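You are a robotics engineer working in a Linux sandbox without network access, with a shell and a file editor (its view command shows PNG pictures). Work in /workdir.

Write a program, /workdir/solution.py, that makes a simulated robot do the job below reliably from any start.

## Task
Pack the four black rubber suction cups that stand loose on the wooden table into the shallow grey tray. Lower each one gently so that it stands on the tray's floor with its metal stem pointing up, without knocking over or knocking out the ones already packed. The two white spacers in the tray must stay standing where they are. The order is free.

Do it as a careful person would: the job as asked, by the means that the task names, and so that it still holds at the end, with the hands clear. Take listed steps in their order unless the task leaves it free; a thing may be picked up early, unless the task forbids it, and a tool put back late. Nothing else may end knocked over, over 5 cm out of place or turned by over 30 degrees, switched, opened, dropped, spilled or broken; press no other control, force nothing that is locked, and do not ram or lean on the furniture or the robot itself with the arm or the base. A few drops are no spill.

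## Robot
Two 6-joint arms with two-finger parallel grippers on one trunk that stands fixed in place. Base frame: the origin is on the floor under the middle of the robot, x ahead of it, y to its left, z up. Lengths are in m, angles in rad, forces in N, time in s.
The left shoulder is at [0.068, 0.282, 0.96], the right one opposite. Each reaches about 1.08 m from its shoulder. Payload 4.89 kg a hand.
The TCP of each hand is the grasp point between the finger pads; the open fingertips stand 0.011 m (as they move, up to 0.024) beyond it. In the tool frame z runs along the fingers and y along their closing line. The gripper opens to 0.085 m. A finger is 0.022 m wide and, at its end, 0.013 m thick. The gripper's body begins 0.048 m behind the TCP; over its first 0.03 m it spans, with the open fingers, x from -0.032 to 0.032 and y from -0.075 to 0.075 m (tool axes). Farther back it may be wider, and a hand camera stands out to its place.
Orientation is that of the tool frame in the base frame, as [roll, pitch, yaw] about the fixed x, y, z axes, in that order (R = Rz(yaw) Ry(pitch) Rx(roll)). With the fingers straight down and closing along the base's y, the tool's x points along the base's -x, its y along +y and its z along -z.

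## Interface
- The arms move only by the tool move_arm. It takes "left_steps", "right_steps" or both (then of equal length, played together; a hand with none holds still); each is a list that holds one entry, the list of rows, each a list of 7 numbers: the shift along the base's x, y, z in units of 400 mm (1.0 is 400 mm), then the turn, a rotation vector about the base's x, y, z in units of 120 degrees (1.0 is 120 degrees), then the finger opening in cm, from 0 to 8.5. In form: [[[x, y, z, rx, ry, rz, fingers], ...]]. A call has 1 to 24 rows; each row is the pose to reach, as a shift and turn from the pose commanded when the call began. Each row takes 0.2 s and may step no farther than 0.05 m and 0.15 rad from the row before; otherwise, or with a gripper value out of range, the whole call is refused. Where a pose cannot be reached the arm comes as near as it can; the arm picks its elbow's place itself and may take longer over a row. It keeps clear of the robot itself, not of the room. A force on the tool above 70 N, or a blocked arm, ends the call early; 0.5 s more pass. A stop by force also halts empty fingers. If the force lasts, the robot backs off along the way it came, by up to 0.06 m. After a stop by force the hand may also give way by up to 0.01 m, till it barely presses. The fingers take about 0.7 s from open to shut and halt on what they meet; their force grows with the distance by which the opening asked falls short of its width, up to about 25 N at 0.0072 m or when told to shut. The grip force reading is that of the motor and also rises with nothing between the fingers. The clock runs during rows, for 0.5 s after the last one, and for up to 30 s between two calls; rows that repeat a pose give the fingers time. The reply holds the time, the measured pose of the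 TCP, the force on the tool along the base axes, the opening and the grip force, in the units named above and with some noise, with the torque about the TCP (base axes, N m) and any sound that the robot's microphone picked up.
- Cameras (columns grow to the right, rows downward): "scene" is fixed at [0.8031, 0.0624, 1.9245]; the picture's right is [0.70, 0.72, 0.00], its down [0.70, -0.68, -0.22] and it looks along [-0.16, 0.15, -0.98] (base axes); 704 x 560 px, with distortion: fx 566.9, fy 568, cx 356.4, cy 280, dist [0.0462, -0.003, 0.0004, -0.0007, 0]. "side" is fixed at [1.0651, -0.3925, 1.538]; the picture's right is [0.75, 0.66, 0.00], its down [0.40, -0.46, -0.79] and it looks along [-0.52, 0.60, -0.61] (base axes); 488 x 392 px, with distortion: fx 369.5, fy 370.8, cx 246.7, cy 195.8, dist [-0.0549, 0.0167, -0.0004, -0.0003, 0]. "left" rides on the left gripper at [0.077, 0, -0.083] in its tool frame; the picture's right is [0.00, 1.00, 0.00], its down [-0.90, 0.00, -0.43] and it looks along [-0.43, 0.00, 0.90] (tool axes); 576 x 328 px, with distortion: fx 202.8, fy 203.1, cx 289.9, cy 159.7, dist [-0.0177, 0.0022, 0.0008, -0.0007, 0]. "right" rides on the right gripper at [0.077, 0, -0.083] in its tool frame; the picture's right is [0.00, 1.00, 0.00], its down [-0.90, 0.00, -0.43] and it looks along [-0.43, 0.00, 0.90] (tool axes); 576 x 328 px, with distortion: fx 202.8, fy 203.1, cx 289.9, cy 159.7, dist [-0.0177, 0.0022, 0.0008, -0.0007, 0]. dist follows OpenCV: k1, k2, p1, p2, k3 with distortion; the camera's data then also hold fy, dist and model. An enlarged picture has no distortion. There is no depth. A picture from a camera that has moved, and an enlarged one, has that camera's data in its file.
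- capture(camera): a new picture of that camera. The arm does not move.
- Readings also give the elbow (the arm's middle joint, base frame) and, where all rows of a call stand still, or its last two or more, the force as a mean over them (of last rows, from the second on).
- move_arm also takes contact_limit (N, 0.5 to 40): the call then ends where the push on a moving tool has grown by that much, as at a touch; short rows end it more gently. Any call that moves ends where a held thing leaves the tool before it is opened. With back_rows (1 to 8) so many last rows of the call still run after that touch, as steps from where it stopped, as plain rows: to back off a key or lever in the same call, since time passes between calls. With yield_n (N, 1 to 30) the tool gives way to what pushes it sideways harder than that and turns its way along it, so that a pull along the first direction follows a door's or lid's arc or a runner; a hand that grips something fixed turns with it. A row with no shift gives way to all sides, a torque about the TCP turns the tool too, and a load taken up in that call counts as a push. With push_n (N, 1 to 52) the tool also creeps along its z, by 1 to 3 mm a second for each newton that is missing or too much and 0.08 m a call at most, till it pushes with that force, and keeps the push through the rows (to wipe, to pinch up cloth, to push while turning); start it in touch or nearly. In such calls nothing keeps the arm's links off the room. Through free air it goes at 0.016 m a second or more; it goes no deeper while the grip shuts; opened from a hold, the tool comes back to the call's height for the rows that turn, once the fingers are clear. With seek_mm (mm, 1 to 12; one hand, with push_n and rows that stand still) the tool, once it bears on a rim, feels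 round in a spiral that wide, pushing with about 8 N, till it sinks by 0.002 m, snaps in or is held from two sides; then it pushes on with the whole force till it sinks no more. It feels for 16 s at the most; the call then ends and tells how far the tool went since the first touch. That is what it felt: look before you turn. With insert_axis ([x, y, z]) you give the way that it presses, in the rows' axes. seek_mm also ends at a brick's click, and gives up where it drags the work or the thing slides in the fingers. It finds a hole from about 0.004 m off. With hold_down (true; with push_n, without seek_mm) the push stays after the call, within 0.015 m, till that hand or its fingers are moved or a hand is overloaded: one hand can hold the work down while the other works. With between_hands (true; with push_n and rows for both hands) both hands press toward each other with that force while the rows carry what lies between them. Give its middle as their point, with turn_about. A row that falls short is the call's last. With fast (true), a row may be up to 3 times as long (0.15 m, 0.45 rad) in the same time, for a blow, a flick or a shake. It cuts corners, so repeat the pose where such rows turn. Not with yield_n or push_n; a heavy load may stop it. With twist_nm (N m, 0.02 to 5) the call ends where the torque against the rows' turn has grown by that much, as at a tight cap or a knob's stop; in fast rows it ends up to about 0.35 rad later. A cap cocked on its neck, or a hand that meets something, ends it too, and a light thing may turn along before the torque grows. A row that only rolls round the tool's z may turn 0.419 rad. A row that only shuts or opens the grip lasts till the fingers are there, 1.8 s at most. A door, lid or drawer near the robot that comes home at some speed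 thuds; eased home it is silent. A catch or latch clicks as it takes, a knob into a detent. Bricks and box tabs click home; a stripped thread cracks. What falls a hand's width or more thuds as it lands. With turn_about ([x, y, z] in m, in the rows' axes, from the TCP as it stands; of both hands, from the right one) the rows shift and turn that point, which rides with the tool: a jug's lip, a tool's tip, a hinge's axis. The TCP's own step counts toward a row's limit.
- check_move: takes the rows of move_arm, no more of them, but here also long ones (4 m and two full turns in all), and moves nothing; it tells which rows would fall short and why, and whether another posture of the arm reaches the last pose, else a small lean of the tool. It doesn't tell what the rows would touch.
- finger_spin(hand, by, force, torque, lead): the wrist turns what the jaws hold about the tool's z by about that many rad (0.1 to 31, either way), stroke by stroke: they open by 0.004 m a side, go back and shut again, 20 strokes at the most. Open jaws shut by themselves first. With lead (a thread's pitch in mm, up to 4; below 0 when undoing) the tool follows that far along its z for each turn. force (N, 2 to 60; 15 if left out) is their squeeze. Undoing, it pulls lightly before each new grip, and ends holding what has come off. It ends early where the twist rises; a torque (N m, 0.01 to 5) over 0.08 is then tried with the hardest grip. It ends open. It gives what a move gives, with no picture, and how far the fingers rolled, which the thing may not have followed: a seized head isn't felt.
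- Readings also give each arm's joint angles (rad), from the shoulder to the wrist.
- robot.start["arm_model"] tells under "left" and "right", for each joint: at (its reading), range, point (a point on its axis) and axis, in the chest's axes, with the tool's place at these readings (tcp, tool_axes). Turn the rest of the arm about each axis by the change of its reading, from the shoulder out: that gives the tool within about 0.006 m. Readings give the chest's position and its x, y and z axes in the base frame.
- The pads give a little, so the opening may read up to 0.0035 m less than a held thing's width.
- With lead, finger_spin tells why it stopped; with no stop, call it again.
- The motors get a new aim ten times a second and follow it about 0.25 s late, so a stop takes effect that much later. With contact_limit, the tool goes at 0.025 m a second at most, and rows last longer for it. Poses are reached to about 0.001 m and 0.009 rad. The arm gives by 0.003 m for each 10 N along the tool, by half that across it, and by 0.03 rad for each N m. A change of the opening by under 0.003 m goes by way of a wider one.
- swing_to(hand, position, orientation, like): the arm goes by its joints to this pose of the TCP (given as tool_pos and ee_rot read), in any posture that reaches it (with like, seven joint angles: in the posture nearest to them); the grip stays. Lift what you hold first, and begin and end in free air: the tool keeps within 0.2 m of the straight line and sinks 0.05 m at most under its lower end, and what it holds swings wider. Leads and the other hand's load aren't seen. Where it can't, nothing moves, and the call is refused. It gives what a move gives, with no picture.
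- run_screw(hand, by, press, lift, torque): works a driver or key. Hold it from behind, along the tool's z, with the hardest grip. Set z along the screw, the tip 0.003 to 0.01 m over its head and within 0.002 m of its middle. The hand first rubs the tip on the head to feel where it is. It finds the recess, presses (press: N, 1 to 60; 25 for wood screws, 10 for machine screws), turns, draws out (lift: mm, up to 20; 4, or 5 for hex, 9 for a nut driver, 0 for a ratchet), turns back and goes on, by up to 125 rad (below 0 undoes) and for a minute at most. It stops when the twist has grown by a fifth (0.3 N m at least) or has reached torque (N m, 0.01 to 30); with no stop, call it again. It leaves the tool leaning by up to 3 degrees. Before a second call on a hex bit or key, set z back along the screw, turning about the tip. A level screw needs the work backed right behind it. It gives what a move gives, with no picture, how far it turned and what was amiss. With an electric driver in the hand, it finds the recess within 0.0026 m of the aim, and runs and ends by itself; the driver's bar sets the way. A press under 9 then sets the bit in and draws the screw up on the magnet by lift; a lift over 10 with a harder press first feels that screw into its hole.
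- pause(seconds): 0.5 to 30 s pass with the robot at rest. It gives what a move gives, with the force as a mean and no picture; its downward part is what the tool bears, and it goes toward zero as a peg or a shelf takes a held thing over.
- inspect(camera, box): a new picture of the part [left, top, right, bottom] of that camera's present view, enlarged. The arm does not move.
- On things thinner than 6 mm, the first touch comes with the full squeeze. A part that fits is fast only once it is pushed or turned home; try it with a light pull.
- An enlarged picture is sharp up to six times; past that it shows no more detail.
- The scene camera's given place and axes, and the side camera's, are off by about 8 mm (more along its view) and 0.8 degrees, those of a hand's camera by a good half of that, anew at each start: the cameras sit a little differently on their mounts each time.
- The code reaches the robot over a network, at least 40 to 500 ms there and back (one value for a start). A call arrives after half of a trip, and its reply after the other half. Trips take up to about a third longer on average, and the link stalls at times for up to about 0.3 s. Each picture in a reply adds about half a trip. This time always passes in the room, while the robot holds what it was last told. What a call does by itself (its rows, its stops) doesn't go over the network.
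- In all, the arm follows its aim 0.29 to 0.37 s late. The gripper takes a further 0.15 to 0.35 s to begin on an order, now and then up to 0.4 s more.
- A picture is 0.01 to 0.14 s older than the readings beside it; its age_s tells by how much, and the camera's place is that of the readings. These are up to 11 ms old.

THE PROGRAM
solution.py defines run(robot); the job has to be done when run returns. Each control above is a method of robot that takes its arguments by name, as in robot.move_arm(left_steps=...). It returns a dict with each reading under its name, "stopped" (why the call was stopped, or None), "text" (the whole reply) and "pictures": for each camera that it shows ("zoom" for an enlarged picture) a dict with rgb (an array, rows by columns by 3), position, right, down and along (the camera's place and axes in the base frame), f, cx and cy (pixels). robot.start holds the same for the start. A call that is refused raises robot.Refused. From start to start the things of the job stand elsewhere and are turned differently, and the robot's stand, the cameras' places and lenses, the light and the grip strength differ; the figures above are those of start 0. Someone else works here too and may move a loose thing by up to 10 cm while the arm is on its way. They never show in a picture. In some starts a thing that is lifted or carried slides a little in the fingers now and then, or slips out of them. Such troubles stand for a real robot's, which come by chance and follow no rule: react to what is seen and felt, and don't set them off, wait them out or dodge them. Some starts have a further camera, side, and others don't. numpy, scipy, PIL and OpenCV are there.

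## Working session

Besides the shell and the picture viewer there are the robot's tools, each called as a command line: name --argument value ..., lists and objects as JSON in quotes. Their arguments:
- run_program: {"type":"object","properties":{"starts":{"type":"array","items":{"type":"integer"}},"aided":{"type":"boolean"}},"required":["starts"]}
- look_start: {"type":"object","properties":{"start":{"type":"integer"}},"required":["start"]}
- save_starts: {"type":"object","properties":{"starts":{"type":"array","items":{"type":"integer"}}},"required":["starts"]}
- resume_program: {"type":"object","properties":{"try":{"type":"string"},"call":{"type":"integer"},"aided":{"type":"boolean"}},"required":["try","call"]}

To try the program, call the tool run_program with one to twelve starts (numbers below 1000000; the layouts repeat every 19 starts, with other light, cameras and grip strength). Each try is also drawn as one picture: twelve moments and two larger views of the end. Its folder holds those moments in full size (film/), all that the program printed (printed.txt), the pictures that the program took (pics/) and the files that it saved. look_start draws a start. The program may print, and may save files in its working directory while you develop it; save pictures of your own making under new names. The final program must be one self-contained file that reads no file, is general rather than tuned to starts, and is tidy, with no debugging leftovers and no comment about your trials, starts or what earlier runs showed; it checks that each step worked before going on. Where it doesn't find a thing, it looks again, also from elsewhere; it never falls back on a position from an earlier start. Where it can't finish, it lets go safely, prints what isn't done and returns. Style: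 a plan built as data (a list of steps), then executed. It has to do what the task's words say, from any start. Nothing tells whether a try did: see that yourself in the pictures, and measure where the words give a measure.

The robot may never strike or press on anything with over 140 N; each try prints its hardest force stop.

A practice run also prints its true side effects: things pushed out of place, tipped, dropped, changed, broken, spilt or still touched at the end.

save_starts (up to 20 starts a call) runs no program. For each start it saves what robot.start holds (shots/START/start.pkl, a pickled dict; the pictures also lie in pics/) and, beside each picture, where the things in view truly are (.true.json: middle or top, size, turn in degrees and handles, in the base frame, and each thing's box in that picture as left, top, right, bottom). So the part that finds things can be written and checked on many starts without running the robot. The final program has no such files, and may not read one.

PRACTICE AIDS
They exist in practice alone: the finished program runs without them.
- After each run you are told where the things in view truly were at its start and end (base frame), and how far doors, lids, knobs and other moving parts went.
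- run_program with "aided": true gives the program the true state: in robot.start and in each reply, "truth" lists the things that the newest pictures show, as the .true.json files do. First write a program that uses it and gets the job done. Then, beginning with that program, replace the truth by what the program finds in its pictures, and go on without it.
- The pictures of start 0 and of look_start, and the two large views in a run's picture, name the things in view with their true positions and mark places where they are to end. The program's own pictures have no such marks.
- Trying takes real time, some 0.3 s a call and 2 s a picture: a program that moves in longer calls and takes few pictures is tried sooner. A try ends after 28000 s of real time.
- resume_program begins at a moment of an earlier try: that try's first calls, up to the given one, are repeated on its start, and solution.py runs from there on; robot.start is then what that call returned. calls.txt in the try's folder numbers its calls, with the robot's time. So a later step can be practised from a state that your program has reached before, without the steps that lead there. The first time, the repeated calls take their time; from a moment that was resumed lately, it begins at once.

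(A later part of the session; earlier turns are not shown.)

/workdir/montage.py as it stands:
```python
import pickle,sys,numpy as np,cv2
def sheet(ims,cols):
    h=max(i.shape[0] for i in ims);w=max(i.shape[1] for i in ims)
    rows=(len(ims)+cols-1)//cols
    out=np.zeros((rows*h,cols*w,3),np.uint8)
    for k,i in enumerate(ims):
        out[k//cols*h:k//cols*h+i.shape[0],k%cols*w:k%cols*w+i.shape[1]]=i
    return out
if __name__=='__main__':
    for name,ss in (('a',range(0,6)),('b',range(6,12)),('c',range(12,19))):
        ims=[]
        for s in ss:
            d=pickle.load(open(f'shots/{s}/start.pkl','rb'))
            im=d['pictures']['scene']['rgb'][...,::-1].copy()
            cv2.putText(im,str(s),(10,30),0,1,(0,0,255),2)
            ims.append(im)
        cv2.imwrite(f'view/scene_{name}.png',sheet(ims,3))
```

View /workdir/view/a.png

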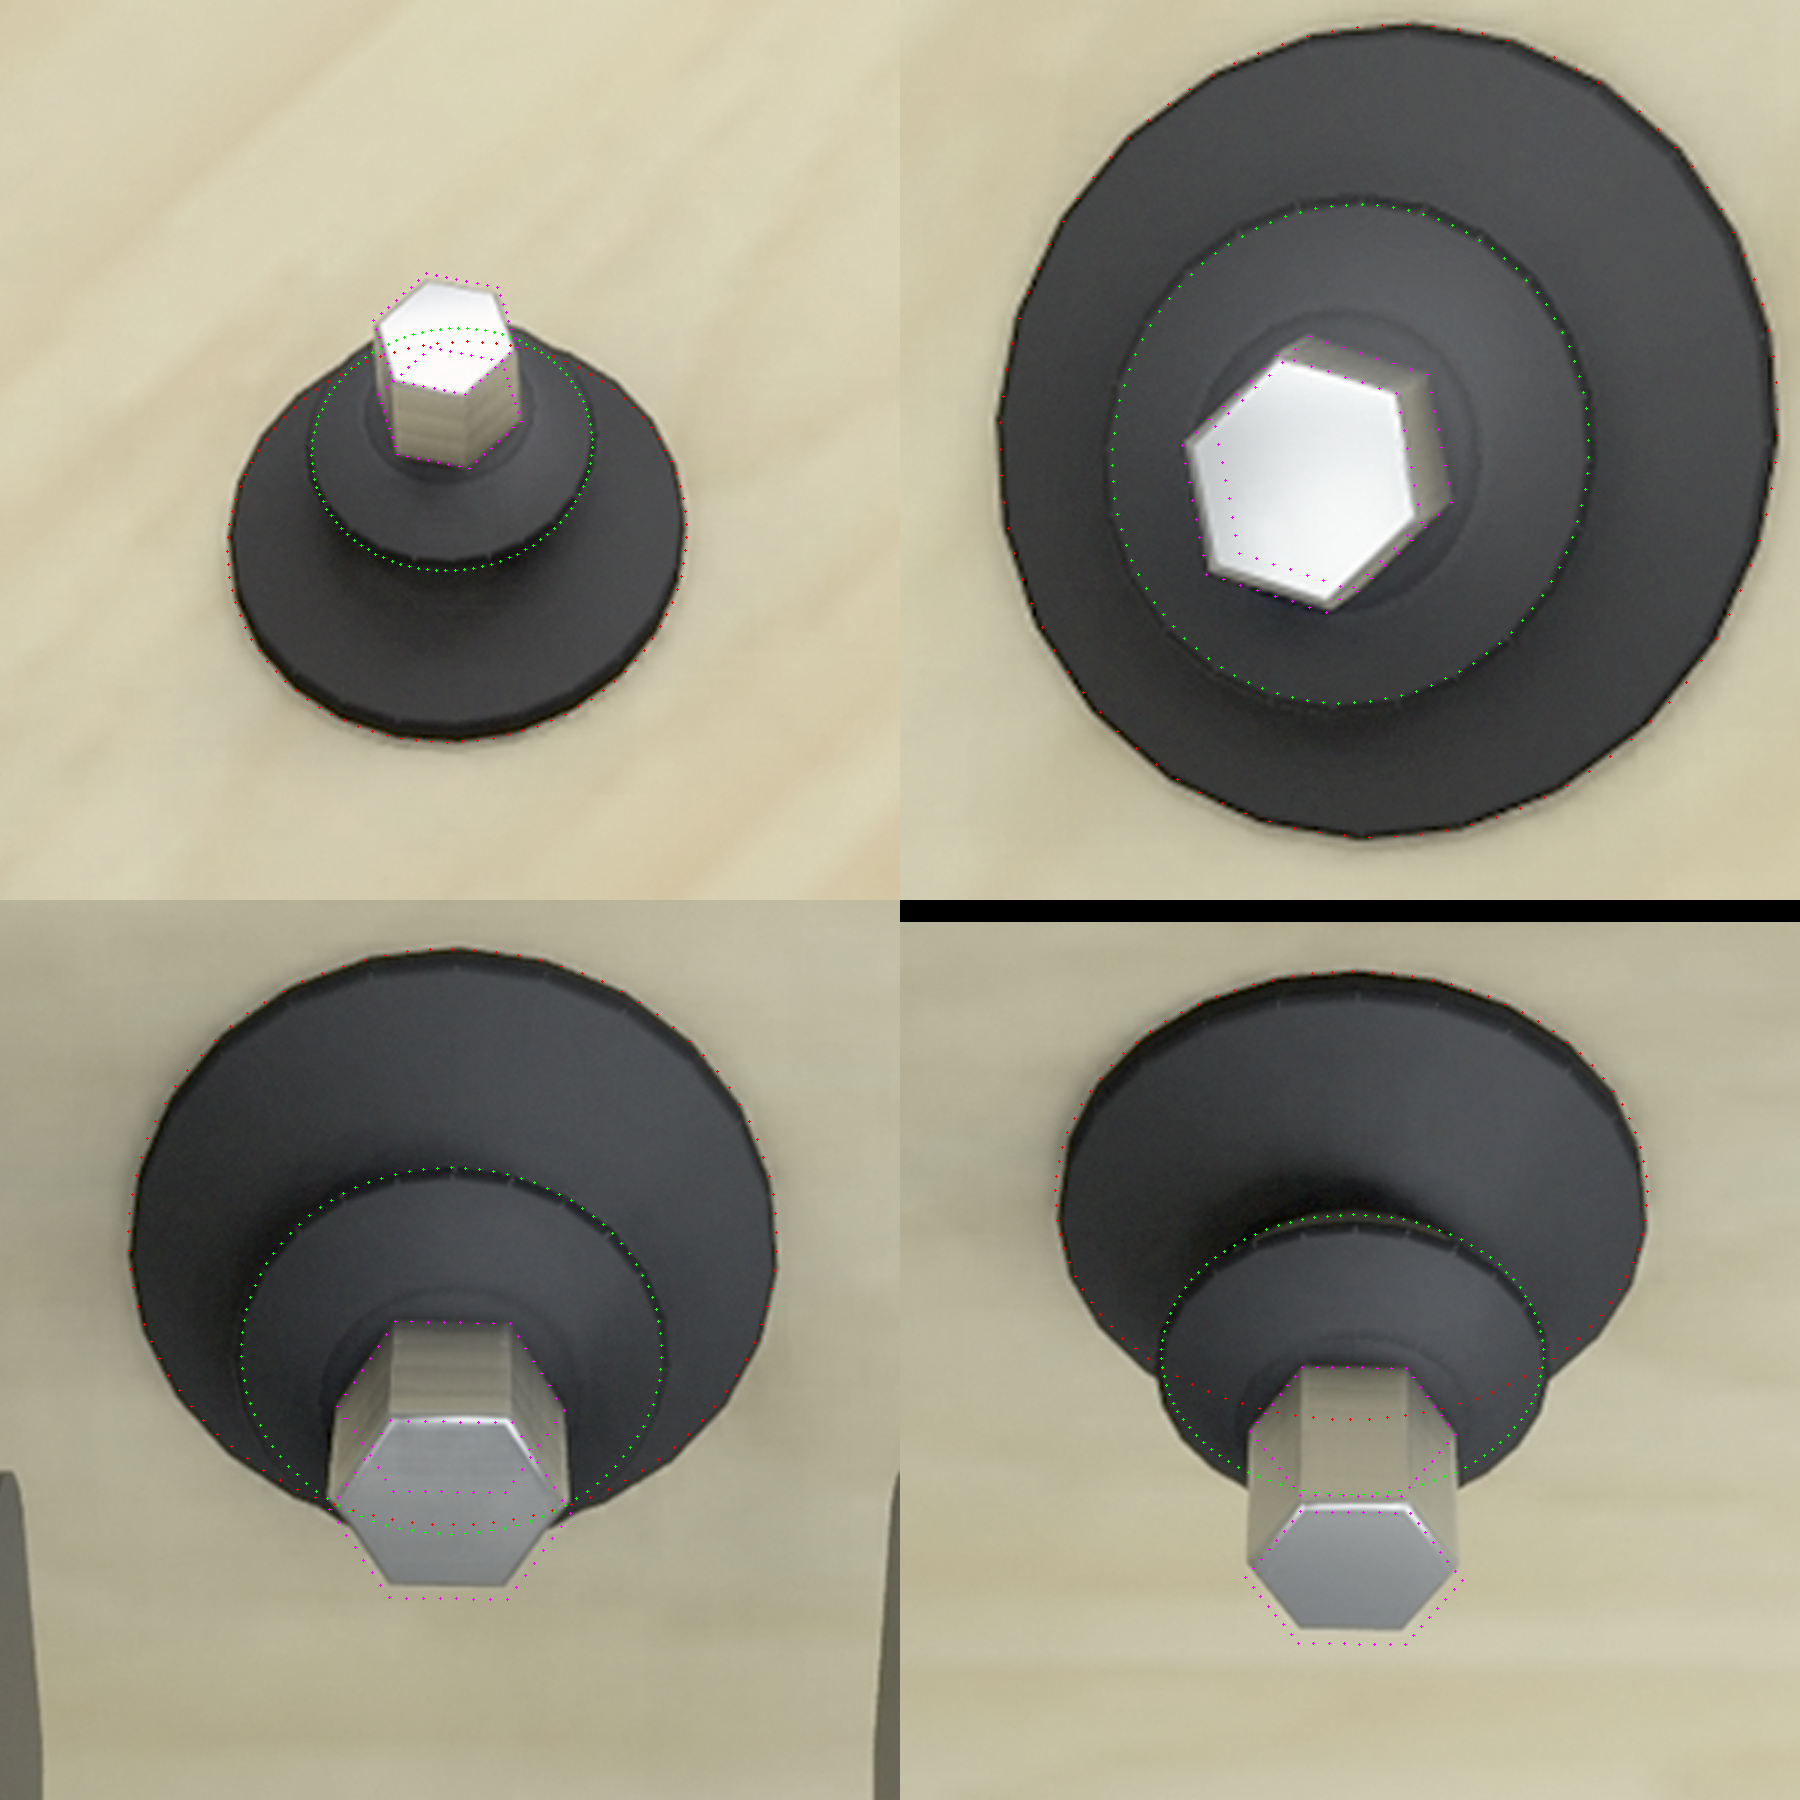

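```bash
cd /workdir; cat > explib.py <<'E'
import numpy as np, pickle
from scipy.spatial.transform import Rotation as Rot
def proj(c,P):
    d=np.asarray(P)-c['position']; x,y=d@c['right']/(d@c['along']),d@c['down']/(d@c['along'])
    return c['cx']+c['f']*x,c['cy']+c['f']*y
def att(yaw,tilt=0):
    return Rot.from_euler('z',yaw)*Rot.from_euler('y',np.pi-tilt)
class X:
    def __init__(s,robot):
        s.robot=robot;s.r=robot.start;s.log=[];s.op={'left':8.5,'right':8.5};s.truth=robot.start.get('truth')
    def pose(s,h): return np.array(s.r[h+'_tool_pos']),Rot.from_euler('xyz',s.r[h+'_ee_rot'])
    def say(s,h,tag):
        r=s.r;print(tag,r['clock'],r[h+'_tool_pos'],r[h+'_ee_rot'],'F',r[h+'_contact_force'],'op',r[h+'_opening'],r[h+'_grasp_force'],r['stopped'],[k for k in r if not k.startswith(('left','right','chest','clock','text','pictures','stopped','truth'))],
          [l for l in r['text'].split('\n') if not l.startswith(('left','right','chest','clock'))])
    def go(s,h,p=None,R=None,op=None,step=.035,tag='go',hold=2,**kw):
        p0,R0=s.pose(h); p=p0 if p is None else np.array(p); R=R0 if R is None else R
        if op is not None: s.op[h]=op
        d=p-p0; w=(R*R0.inv()).as_rotvec()
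        n=max(1,int(np.ceil(1.5*max(np.linalg.norm(d)/step,np.linalg.norm(w)/.13))))
        t=np.arange(1,n+1)/n; t=t*t*(3-2*t)
        if kw: 
            n=max(1,int(np.ceil(np.linalg.norm(d)/step)));t=np.arange(1,n+1)/n
        t=list(t)+[1]*hold; t0=0
        for i in range(0,len(t),24):
            s.r=s.robot.move_arm(**{h+'_steps':[[[*(d*(k-t0)/.4),*(w*(k-t0)/np.radians(120)),s.op[h]] for k in t[i:i+24]]]},**kw)
            t0=t[i:i+24][-1]
            if s.r['stopped']: break
        s.say(h,tag); return s.r
    def grip(s,h,op):
        s.op[h]=op; s.r=s.robot.move_arm(**{h+'_steps':[[[0,0,0,0,0,0,op]]*2]}); s.say(h,'grip')
    def cam(s,h):
        p,R=s.pose(h);M=R.as_matrix();c=dict(s.robot.start['pictures'][h])
        c.update(position=p+M@[.077,0,-.083],right=M[:,1],down=M@[-.903,0,-.43],along=M@[-.43,0,.903]);return c
    def zoom(s,h,P,tag,half=.03):
        c=s.cam(h);u,v=proj(c,P);k=c['f']*half/((P-c['position'])@c['along'])
        r=s.robot.inspect(camera=h,box=[int(max(0,u-k)),int(max(0,v-k)),int(min(576,u+k)),int(min(328,v+k))])
        s.log.append(dict(tag=tag,hand=h,P=P,r=r,last=s.r)); return r
    def cap(s,c,tag):
        r=s.robot.capture(camera=c); s.log.append(dict(tag=tag,hand=c,r=r,last=s.r)); return r
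    def save(s): pickle.dump(s.log,open('log.pkl','wb'))
E
cat > exp1.py <<'E'
def run(robot):
    x=X(robot); T=x.truth
    cups=[t for t in T if 'cup' in t['name']]
    tray=np.array([t for t in T if t['name']=='seal tray'][0]['top'])
    h='left' if tray[1]>0 else 'right'; o='right' if h=='left' else 'left'
    sg=1 if h=='left' else -1
    x.go(o,[.42,-sg*.55,1.2],tag='park')
    base=np.array([.06,sg*.42])
    x.go(h,[tray[0]-.02,tray[1],1.02],op=1.0)
    x.grip(h,1.0)
    x.go(h,[tray[0]-.02,tray[1],.956])
    x.go(h,[tray[0]-.02,tray[1],.940],step=.0007,contact_limit=2,hold=0,tag='touch')
    x.r=robot.pause(seconds=1);x.say(h,'pause');print(x.r['text'])
    x.go(h,[tray[0]-.02,tray[1],1.05])
    slots=[(.024,-.07),(-.024,.07),(.024,.02),(-.024,-.02)]
    for i,c in enumerate(cups):
        P=np.array(c['centre']);P[2]=.92
        d=P[:2]-base; rad=np.arctan2(d[1],d[0])
        hexy=np.radians(c['yaw']+30)
        yaw=rad+(hexy-rad+np.pi/6)%(np.pi/3)-np.pi/6
        tilt=np.radians(20 if np.linalg.norm(d)>.8 else 0)
        print('CUP',P,np.linalg.norm(d),np.degrees([rad,yaw,tilt]))
        S=P+[0,0,.014]
        def at(yaw,tilt,dist):
            R=att(yaw,tilt);return S-R.apply([0,0,dist]),R
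        if i==0:
            for dy,tl,di in((-.7,.3,.09),(.7,.3,.09),(0,0,.14),(0,.55,.10),(-.5,0,.07),(.5,0,.07)):
                x.go(h,*at(rad+dy,tl,di),op=3.5);x.zoom(h,S,'cal')
        x.go(h,*at(yaw,tilt,.12),op=3.5);x.zoom(h,S,'hover');x.cap(h,'hover')
        x.go(h,*at(yaw,tilt,.06));x.zoom(h,S,'pre')
        R=att(yaw,tilt); tip=P+[0,0,.019+.005*np.sin(tilt)]
        G=tip-R.apply([0,0,.0235])
        x.go(h,G,R,step=.015);x.zoom(h,S,'at')
        x.grip(h,0);x.zoom(h,S,'held')
        x.go(h,G+[0,0,.05],R,step=.015,tag='lift');x.zoom(h,S+[0,0,.05],'lifted')
        Q=tray+[*slots[i],0]
        d=Q[:2]-base;R2=att(np.arctan2(d[1],d[0]),tilt)
        G2=Q+(R2*R.inv()).apply(G-P)
        x.go(h,G2+[0,0,.05],R2,step=.025,tag='carry');x.zoom(h,Q+[0,0,.064],'carried');x.cap(h,'carried')
        x.go(h,G2+[0,0,.008],R2,step=.015)
        x.go(h,G2-[0,0,.004],R2,step=.0007,contact_limit=2,hold=0,tag='touch %.4f'%G2[2])
        x.r=robot.pause(seconds=.5);x.say(h,'pause')
        x.grip(h,2.5)
        x.go(h,G2+[0,0,.07],R2,step=.02);r=x.zoom(h,Q+[0,0,.014],'placed');print(Q,[t for t in r.get('truth',[]) if 'cup' in t['name']])
    x.go(h,[tray[0],tray[1],1.10],att(0,0),op=8.5);x.cap(h,'end');x.cap('scene','end')
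    x.save()
E
cat explib.py exp1.py > solution.py
```

```text
(no output)
```

run_program --starts '[0]' --aided true

```text
start 0: the program ran to its end; ended at 196 s after 102 calls; force stops 0; side effects: none; picture: runs/003_start0/film.png
truly, at the start (base frame, m): spare suction cup middle [0.603, 0.133, 0.934], turned 164.0 degrees; seal tray top [0.75, 0.155, 0.924], turned -90.0 degrees; spare suction cup middle [0.824, 0.529, 0.934], turned -90.0 degrees; spare suction cup middle [0.758, -0.104, 0.934], turned 179.0 degrees; spare suction cup middle [0.666, -0.121, 0.934], turned 28.0 degrees; white nylon spacer middle [0.775, 0.24, 0.936], turned -90.0 degrees; white nylon spacer middle [0.725, 0.07, 0.936], turned -90.0 degrees; grey seal tray middle [0.75, 0.155, 0.927], turned -90.0 degrees; brass thumb nut middle [0.73, -0.165, 0.928], turned -90.0 degrees
truly, at the end (base frame, m): spare suction cup middle [0.637, 0.04, 0.934], turned 170.0 degrees; seal tray top [0.75, 0.155, 0.924], turned -90.0 degrees; spare suction cup middle [0.726, 0.224, 0.938], turned -106.0 degrees; spare suction cup middle [0.775, 0.173, 0.938], turned -169.0 degrees; spare suction cup middle [0.666, -0.121, 0.934], turned 29.0 degrees; white nylon spacer middle [0.775, 0.24, 0.936], turned -90.0 degrees; white nylon spacer middle [0.725, 0.07, 0.936], turned -90.0 degrees; grey seal tray middle [0.75, 0.155, 0.927], turned -90.0 degrees; brass thumb nut middle [0.73, -0.165, 0.928], turned -90.0 degrees; roller wheel middle [0.88, 0.55, 0.936], turned to 0.0 degrees (shut 0.0, open 360.0)
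truly, parts that move: roller wheel turns from 0 (shut) to 360 (open) degrees: 0 at the start, 0 to 0 on the way, 0 at the end
.038, 0.028], 'yaw': -106.0, 'tilt': 0, 'foot_top_z': [0.924, 0.952]}, {'name': 'spare suction cup', 'centre': [0.775, 0.173, 0.938], 'size': [0.038, 0.038, 0.028], 'yaw': -169.0, 'tilt': 0, 'foot_top_z': [0.924, 0.952]}, {'name': 'spare suction cup', 'centre': [0.666, -0.121, 0.934], 'size': [0.038, 0.038, 0.028], 'yaw': 28.0, 'tilt': 0, 'foot_top_z': [0.92, 0.948]}]
CUP [ 0.666 -0.121  0.92 ] 0.8123527558887211 [-41.75654174 -62.          20.        ]
go 158.4 [0.6483, -0.0855, 1.0482] [3.138, 0.346, 2.061] F [0.3, -0.3, -0.7] op 0.035 0.0 None [] []
go 161.6 [0.6544, -0.1036, 0.9909] [-3.138, 0.349, 2.063] F [0.7, 0.5, 0.6] op 0.035 0.1 None [] []
go 164.5 [0.6612, -0.1131, 0.962] [3.135, 0.353, 2.051] F [0.4, -0.1, -0.1] op 0.035 0.0 None [] []
grip 167.4 [0.6612, -0.1131, 0.9622] [3.135, 0.353, 2.051] F [1.1, 1.1, 0.9] op 0.0103 24.9 None [] []
lift 170.8 [0.6634, -0.1132, 1.0116] [-3.136, 0.347, 2.063] F [0.0, -0.4, -0.1] op 0.0 17.9 stopped in row 8 (left hand): the held thing left the tool; the commanded pose is now the measured one [] ['stopped in row 8 (left hand): the held thing left the tool; the commanded pose is now the measured one']
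carry 176.0 [0.7178, 0.1368, 1.0165] [3.141, 0.347, 2.737] F [0.1, -0.8, -0.2] op 0.0 18.7 None [] []
go 179.6 [0.7196, 0.1388, 0.9766] [3.141, 0.347, 2.737] F [0.6, 0.5, 0.1] op 0.0 18.0 None [] []
touch 0.9668 184.6 [0.7191, 0.1393, 0.9612] [-3.138, 0.356, 2.736] F [-0.2, -0.1, 0.4] op 0.0 18.4 None [] []
pause 186.0 [0.719, 0.1393, 0.9611] [-3.138, 0.356, 2.736] F [-0.6, 0.2, 0.4] op 0.0 17.7 None [] []
grip 188.0 [0.719, 0.1393, 0.9611] [-3.138, 0.356, 2.736] F [-0.1, 0.3, 0.4] op 0.0245 0.1 None [] []
go 190.7 [0.7182, 0.1385, 1.0354] [-3.141, 0.349, 2.737] F [-0.4, -0.4, 0.7] op 0.0245 0.0 None [] []
[0.726 0.135 0.924] [{'name': 'spare suction cup', 'centre': [0.637, 0.04, 0.934], 'size': [0.038, 0.038, 0.028], 'yaw': 170.0, 'tilt': 0, 'foot_top_z': [0.92, 0.948]}, {'name': 'spare suction cup', 'centre': [0.726, 0.224, 0.938], 'size': [0.038, 0.038, 0.028], 'yaw': -106.0, 'tilt': 0, 'foot_top_z': [0.924, 0.952]}, {'name': 'spare suction cup', 'centre': [0.775, 0.173, 0.938], 'size': [0.038, 0.038, 0.028], 'yaw': -169.0, 'tilt': 0, 'foot_top_z': [0.924, 0.952]}, {'name': 'spare suction cup', 'centre': [0.666, -0.121, 0.934], 'size': [0.038, 0.038, 0.028], 'yaw': 29.0, 'tilt': 0, 'foot_top_z': [0.92, 0.948]}]
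go 194.1 [0.7491, 0.1553, 1.1016] [3.134, 0.0, -3.141] F [0.7, -0.1, 0.3] op 0.0851 0.1 None [] []
```

```bash
cd /workdir; cut -c1-260 runs/003_start0/printed.txt | grep -vE "^(right|chest)"; python3 -c "
import cv2,pickle
from montage import sheet
L=pickle.load(open('runs/003_start0/log.pkl','rb'))
ims=[]
for i,e in enumerate(L):
    p=list(e['r']['pictures'].values())[0]; im=cv2.resize(p['rgb'][...,::-1],None,fx=.6,fy=.6,interpolation=cv2.INTER_AREA)[:200,:346].copy()
    cv2.putText(im,f'{i} '+e['tag'],(5,20),0,.6,(0,0,255),2); ims.append(im)
cv2.imwrite('view/a.png',sheet(ims,6))
"
```

```text
park 5.3 [0.419, -0.5491, 1.1991] [3.142, 0.0, -3.141] F [0.4, -0.2, -0.1] op 0.0854 0.0 None [] []
go 9.2 [0.7289, 0.1567, 1.0189] [-3.141, -0.001, -3.141] F [0.6, 0.1, 0.7] op 0.0092 0.0 None [] []
grip 10.6 [0.7288, 0.1568, 1.019] [-3.141, -0.001, -3.141] F [-0.2, 0.0, 1.4] op 0.0092 0.2 None [] []
go 12.6 [0.7325, 0.1523, 0.9567] [-3.141, -0.001, -3.141] F [-0.2, -0.4, -0.5] op 0.0092 0.1 None [] []
touch 16.6 [0.7298, 0.1534, 0.9482] [-3.141, -0.001, -3.141] F [-0.1, -0.4, 1.3] op 0.0092 0.0 stopped in row 15 (left hand): the force on the tool changed by as much as was asked; the commanded pose now lies on the row's line, as far along as the tool got [] 
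pause 18.5 [0.7299, 0.1534, 0.9482] [-3.141, -0.001, -3.141] F [0.3, -0.1, 0.7] op 0.0092 0.0 None [] []
clock: 18.5
left_tool_pos: [0.7299, 0.1534, 0.9482]
left_ee_rot: [-3.141, -0.001, -3.141]
left_contact_force: [0.3, -0.1, 0.7]
left_mean force: [0.01, 0.18, 0.26]
left_ft_torque: [0.01, -0.01, 0.0]
left_opening: 0.0092
left_grasp_force: 0.0
left_joint angles: [0.192, 0.59, 0.0, 1.3, 1.888, 1.571, 0.192]
left_elbow: [0.2915, 0.3677, 1.3111]
go 21.0 [0.7306, 0.1565, 1.0502] [-3.141, -0.001, -3.141] F [-0.7, 1.0, -0.4] op 0.0092 0.1 None [] []
CUP [0.603 0.133 0.92 ] 0.6141807551527481 [-27.85847247 -46.           0.        ]
go 25.4 [0.5918, 0.1588, 1.0203] [-3.138, 0.302, 1.956] F [-0.5, 0.4, 0.9] op 0.035 0.1 None [] []
go 30.9 [0.5788, 0.1261, 1.02] [-3.142, 0.297, -2.932] F [-0.3, 0.6, -0.4] op 0.035 0.2 None [] []
go 34.7 [0.6021, 0.1333, 1.0737] [3.14, 0.005, 2.66] F [0.1, 0.9, -1.1] op 0.035 0.0 None [] []
go 38.1 [0.5552, 0.1567, 1.0214] [3.14, 0.548, 2.655] F [0.3, 0.8, 0.7] op 0.035 0.0 None [] []
go 42.0 [0.604, 0.1325, 1.0028] [3.14, 0.003, 2.152] F [-0.1, 0.8, 0.6] op 0.035 0.1 None [] []
go 46.4 [0.6038, 0.1345, 1.0036] [3.139, -0.001, -3.131] F [0.0, 0.3, 0.8] op 0.035 0.0 None [] []
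go 50.5 [0.6035, 0.132, 1.0537] [-3.136, 0.0, 2.342] F [0.6, -0.9, -0.8] op 0.035 0.0 None [] []
go 53.8 [0.6036, 0.1348, 0.9935] [3.139, 0.0, 2.342] F [-0.1, 0.0, 0.1] op 0.035 0.1 None [] []
go 56.6 [0.601, 0.1317, 0.9631] [3.139, 0.0, 2.342] F [0.0, 0.3, -0.2] op 0.035 0.1 None [] []
grip 59.4 [0.601, 0.1317, 0.9632] [3.138, 0.0, 2.334] F [0.6, -0.4, -0.7] op 0.0001 19.1 None [] []
lift 62.4 [0.6027, 0.1324, 1.0124] [-3.136, 0.0, 2.342] F [-0.9, 1.1, -1.0] op 0.0001 19.4 None [] []
carry 66.7 [0.7747, 0.0866, 1.0154] [3.138, -0.007, 2.704] F [0.0, -0.4, 0.2] op 0.0001 19.6 None [] []
go 70.3 [0.7736, 0.0823, 0.975] [3.141, 0.002, 2.704] F [0.8, 0.3, 0.6] op 0.0001 19.5 None [] []
touch 0.9665 75.2 [0.7746, 0.0868, 0.9631] [3.141, 0.002, 2.704] F [-0.3, 1.0, 0.1] op 0.0001 19.5 None [] []
pause 76.6 [0.7746, 0.0868, 0.9631] [3.141, 0.002, 2.704] F [0.4, -0.7, -0.4] op 0.0001 19.9 None [] []
grip 78.5 [0.7746, 0.0868, 0.9631] [3.141, 0.002, 2.704] F [0.0, -0.1, 0.0] op 0.0248 0.1 None [] []
go 81.1 [0.7737, 0.0847, 1.0373] [3.141, 0.002, 2.704] F [-0.2, 0.0, -0.7] op 0.0248 0.1 None [] []
[0.774 0.085 0.924] [{'name': 'spare suction cup', 'centre': [0.637, 0.04, 0.934], 'size': [0.038, 0.038, 0.028], 'yaw': 170.0, 'tilt': 0, 'foot_top_z': [0.92, 0.948]}, {'name': 'spare suction cup', 'centre': [0.824, 0.529, 0.934], 'size': [0.038, 0.038, 0.028
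CUP [0.824 0.529 0.92 ] 0.7717363539447912 [8.11960285e+00 6.36110936e-15 0.00000000e+00]
go 87.2 [0.8234, 0.5291, 1.0544] [-3.138, 0.002, 3.133] F [0.8, -0.2, -0.3] op 0.0345 0.0 None [] []
go 90.5 [0.8235, 0.5288, 0.9919] [3.14, -0.005, -3.14] F [0.3, 0.3, -0.1] op 0.0345 0.0 None [] []
go 93.2 [0.8245, 0.5276, 0.9636] [-3.138, 0.002, -3.14] F [-0.3, -0.5, 0.7] op 0.0345 0.0 None [] []
grip 95.8 [0.8245, 0.5276, 0.9638] [-3.138, 0.002, -3.14] F [0.1, 0.0, 0.0] op 0.0104 24.9 None [] []
lift 98.9 [0.8246, 0.5303, 1.0117] [3.14, -0.003, 3.141] F [0.3, 0.1, 0.1] op 0.0104 25.3 None [] []
carry 104.9 [0.7257, 0.2249, 1.0156] [-3.142, -0.003, 2.862] F [0.5, 0.1, 0.4] op 0.0104 24.8 None [] []
go 108.5 [0.7267, 0.226, 0.976] [3.138, 0.007, 2.856] F [0.1, -0.2, -0.3] op 0.0104 24.8 None [] []
touch 0.9665 112.5 [0.7265, 0.225, 0.9678] [-3.138, 0.002, 2.855] F [-0.2, 0.4, 0.1] op 0.0104 24.6 stopped in row 15 (left hand): the force on the tool changed by as much as was asked; the commanded pose now lies on the row's line, as far along as the tool go
pause 113.9 [0.7265, 0.2251, 0.9678] [-3.138, 0.002, 2.855] F [-0.3, -0.4, 0.5] op 0.0104 25.1 None [] []
grip 115.7 [0.7265, 0.2251, 0.9678] [-3.138, 0.002, 2.855] F [-0.1, 0.6, -0.4] op 0.0251 0.1 None [] []
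go 118.4 [0.725, 0.225, 1.0366] [3.14, -0.003, 2.855] F [-0.5, -0.7, -0.1] op 0.0251 0.2 None [] []
[0.726 0.225 0.924] [{'name': 'spare suction cup', 'centre': [0.637, 0.04, 0.934], 'size': [0.038, 0.038, 0.028], 'yaw': 170.0, 'tilt': 0, 'foot_top_z': [0.92, 0.948]}, {'name': 'spare suction cup', 'centre': [0.726, 0.225, 0.938], 'size': [0.038, 0.038, 0.028
CUP [ 0.758 -0.104  0.92 ] 0.8728000916590235 [-36.89615602 -31.          20.        ]
go 123.3 [0.7234, -0.0828, 1.0484] [3.142, 0.352, 2.599] F [0.0, -0.2, 0.3] op 0.0349 0.1 None [] []
go 126.5 [0.7418, -0.094, 0.988] [-3.141, 0.348, 2.599] F [-0.3, -0.7, -0.5] op 0.0349 0.1 None [] []
go 129.1 [0.7499, -0.1002, 0.9631] [-3.141, 0.348, 2.599] F [0.0, -0.3, 0.4] op 0.0349 0.0 None [] []
grip 131.8 [0.7499, -0.1002, 0.9632] [-3.141, 0.347, 2.608] F [0.8, 0.9, -0.9] op 0.0103 24.7 None [] []
lift 134.9 [0.7517, -0.0994, 1.0136] [-3.142, 0.348, 2.599] F [0.5, 0.0, 0.3] op 0.0103 24.6 None [] []
carry 140.3 [0.7651, 0.1775, 1.0166] [-3.141, 0.346, 2.81] F [0.0, 0.1, 0.0] op 0.0103 24.4 None [] []
go 144.0 [0.766, 0.1791, 0.9747] [3.137, 0.358, 2.808] F [-0.2, 0.5, -0.3] op 0.0103 25.0 None [] []
touch 0.9668 147.9 [0.7674, 0.1768, 0.9674] [-3.138, 0.353, 2.812] F [0.9, -0.2, 0.9] op 0.0103 24.9 stopped in row 15 (left hand): the force on the tool changed by as much as was asked; the commanded pose now lies on the row's line, as far along as the tool g
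pause 149.3 [0.7669, 0.176, 0.9673] [-3.138, 0.353, 2.812] F [-0.2, -0.6, 1.2] op 0.0103 24.5 None [] []
grip 151.1 [0.7669, 0.1758, 0.9673] [3.142, 0.346, 2.81] F [-0.3, 0.0, 0.1] op 0.0253 0.0 None [] []
go 153.8 [0.7661, 0.1789, 1.0357] [-3.138, 0.352, 2.812] F [0.2, 0.7, 0.0] op 0.0253 0.1 None [] []
[0.774 0.175 0.924] [{'name': 'spare suction cup', 'centre': [0.637, 0.04, 0.934], 'size': [0.038, 0.038, 0.028], 'yaw': 170.0, 'tilt': 0, 'foot_top_z': [0.92, 0.948]}, {'name': 'spare suction cup', 'centre': [0.726, 0.224, 0.938], 'size': [0.038, 0.038, 0.028
CUP [ 0.666 -0.121  0.92 ] 0.8123527558887211 [-41.75654174 -62.          20.        ]
go 158.4 [0.6483, -0.0855, 1.0482] [3.138, 0.346, 2.061] F [0.3, -0.3, -0.7] op 0.035 0.0 None [] []
go 161.6 [0.6544, -0.1036, 0.9909] [-3.138, 0.349, 2.063] F [0.7, 0.5, 0.6] op 0.035 0.1 None [] []
go 164.5 [0.6612, -0.1131, 0.962] [3.135, 0.353, 2.051] F [0.4, -0.1, -0.1] op 0.035 0.0 None [] []
grip 167.4 [0.6612, -0.1131, 0.9622] [3.135, 0.353, 2.051] F [1.1, 1.1, 0.9] op 0.0103 24.9 None [] []
lift 170.8 [0.6634, -0.1132, 1.0116] [-3.136, 0.347, 2.063] F [0.0, -0.4, -0.1] op 0.0 17.9 stopped in row 8 (left hand): the held thing left the tool; the commanded pose is now the measured one [] ['stopped in row 8 (left hand): the held thing left the tool; 
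carry 176.0 [0.7178, 0.1368, 1.0165] [3.141, 0.347, 2.737] F [0.1, -0.8, -0.2] op 0.0 18.7 None [] []
go 179.6 [0.7196, 0.1388, 0.9766] [3.141, 0.347, 2.737] F [0.6, 0.5, 0.1] op 0.0 18.0 None [] []
touch 0.9668 184.6 [0.7191, 0.1393, 0.9612] [-3.138, 0.356, 2.736] F [-0.2, -0.1, 0.4] op 0.0 18.4 None [] []
pause 186.0 [0.719, 0.1393, 0.9611] [-3.138, 0.356, 2.736] F [-0.6, 0.2, 0.4] op 0.0 17.7 None [] []
grip 188.0 [0.719, 0.1393, 0.9611] [-3.138, 0.356, 2.736] F [-0.1, 0.3, 0.4] op 0.0245 0.1 None [] []
go 190.7 [0.7182, 0.1385, 1.0354] [-3.141, 0.349, 2.737] F [-0.4, -0.4, 0.7] op 0.0245 0.0 None [] []
[0.726 0.135 0.924] [{'name': 'spare suction cup', 'centre': [0.637, 0.04, 0.934], 'size': [0.038, 0.038, 0.028], 'yaw': 170.0, 'tilt': 0, 'foot_top_z': [0.92, 0.948]}, {'name': 'spare suction cup', 'centre': [0.726, 0.224, 0.938], 'size': [0.038, 0.038, 0.028
go 194.1 [0.7491, 0.1553, 1.1016] [3.134, 0.0, -3.141] F [0.7, -0.1, 0.3] op 0.0851 0.1 None [] []
```

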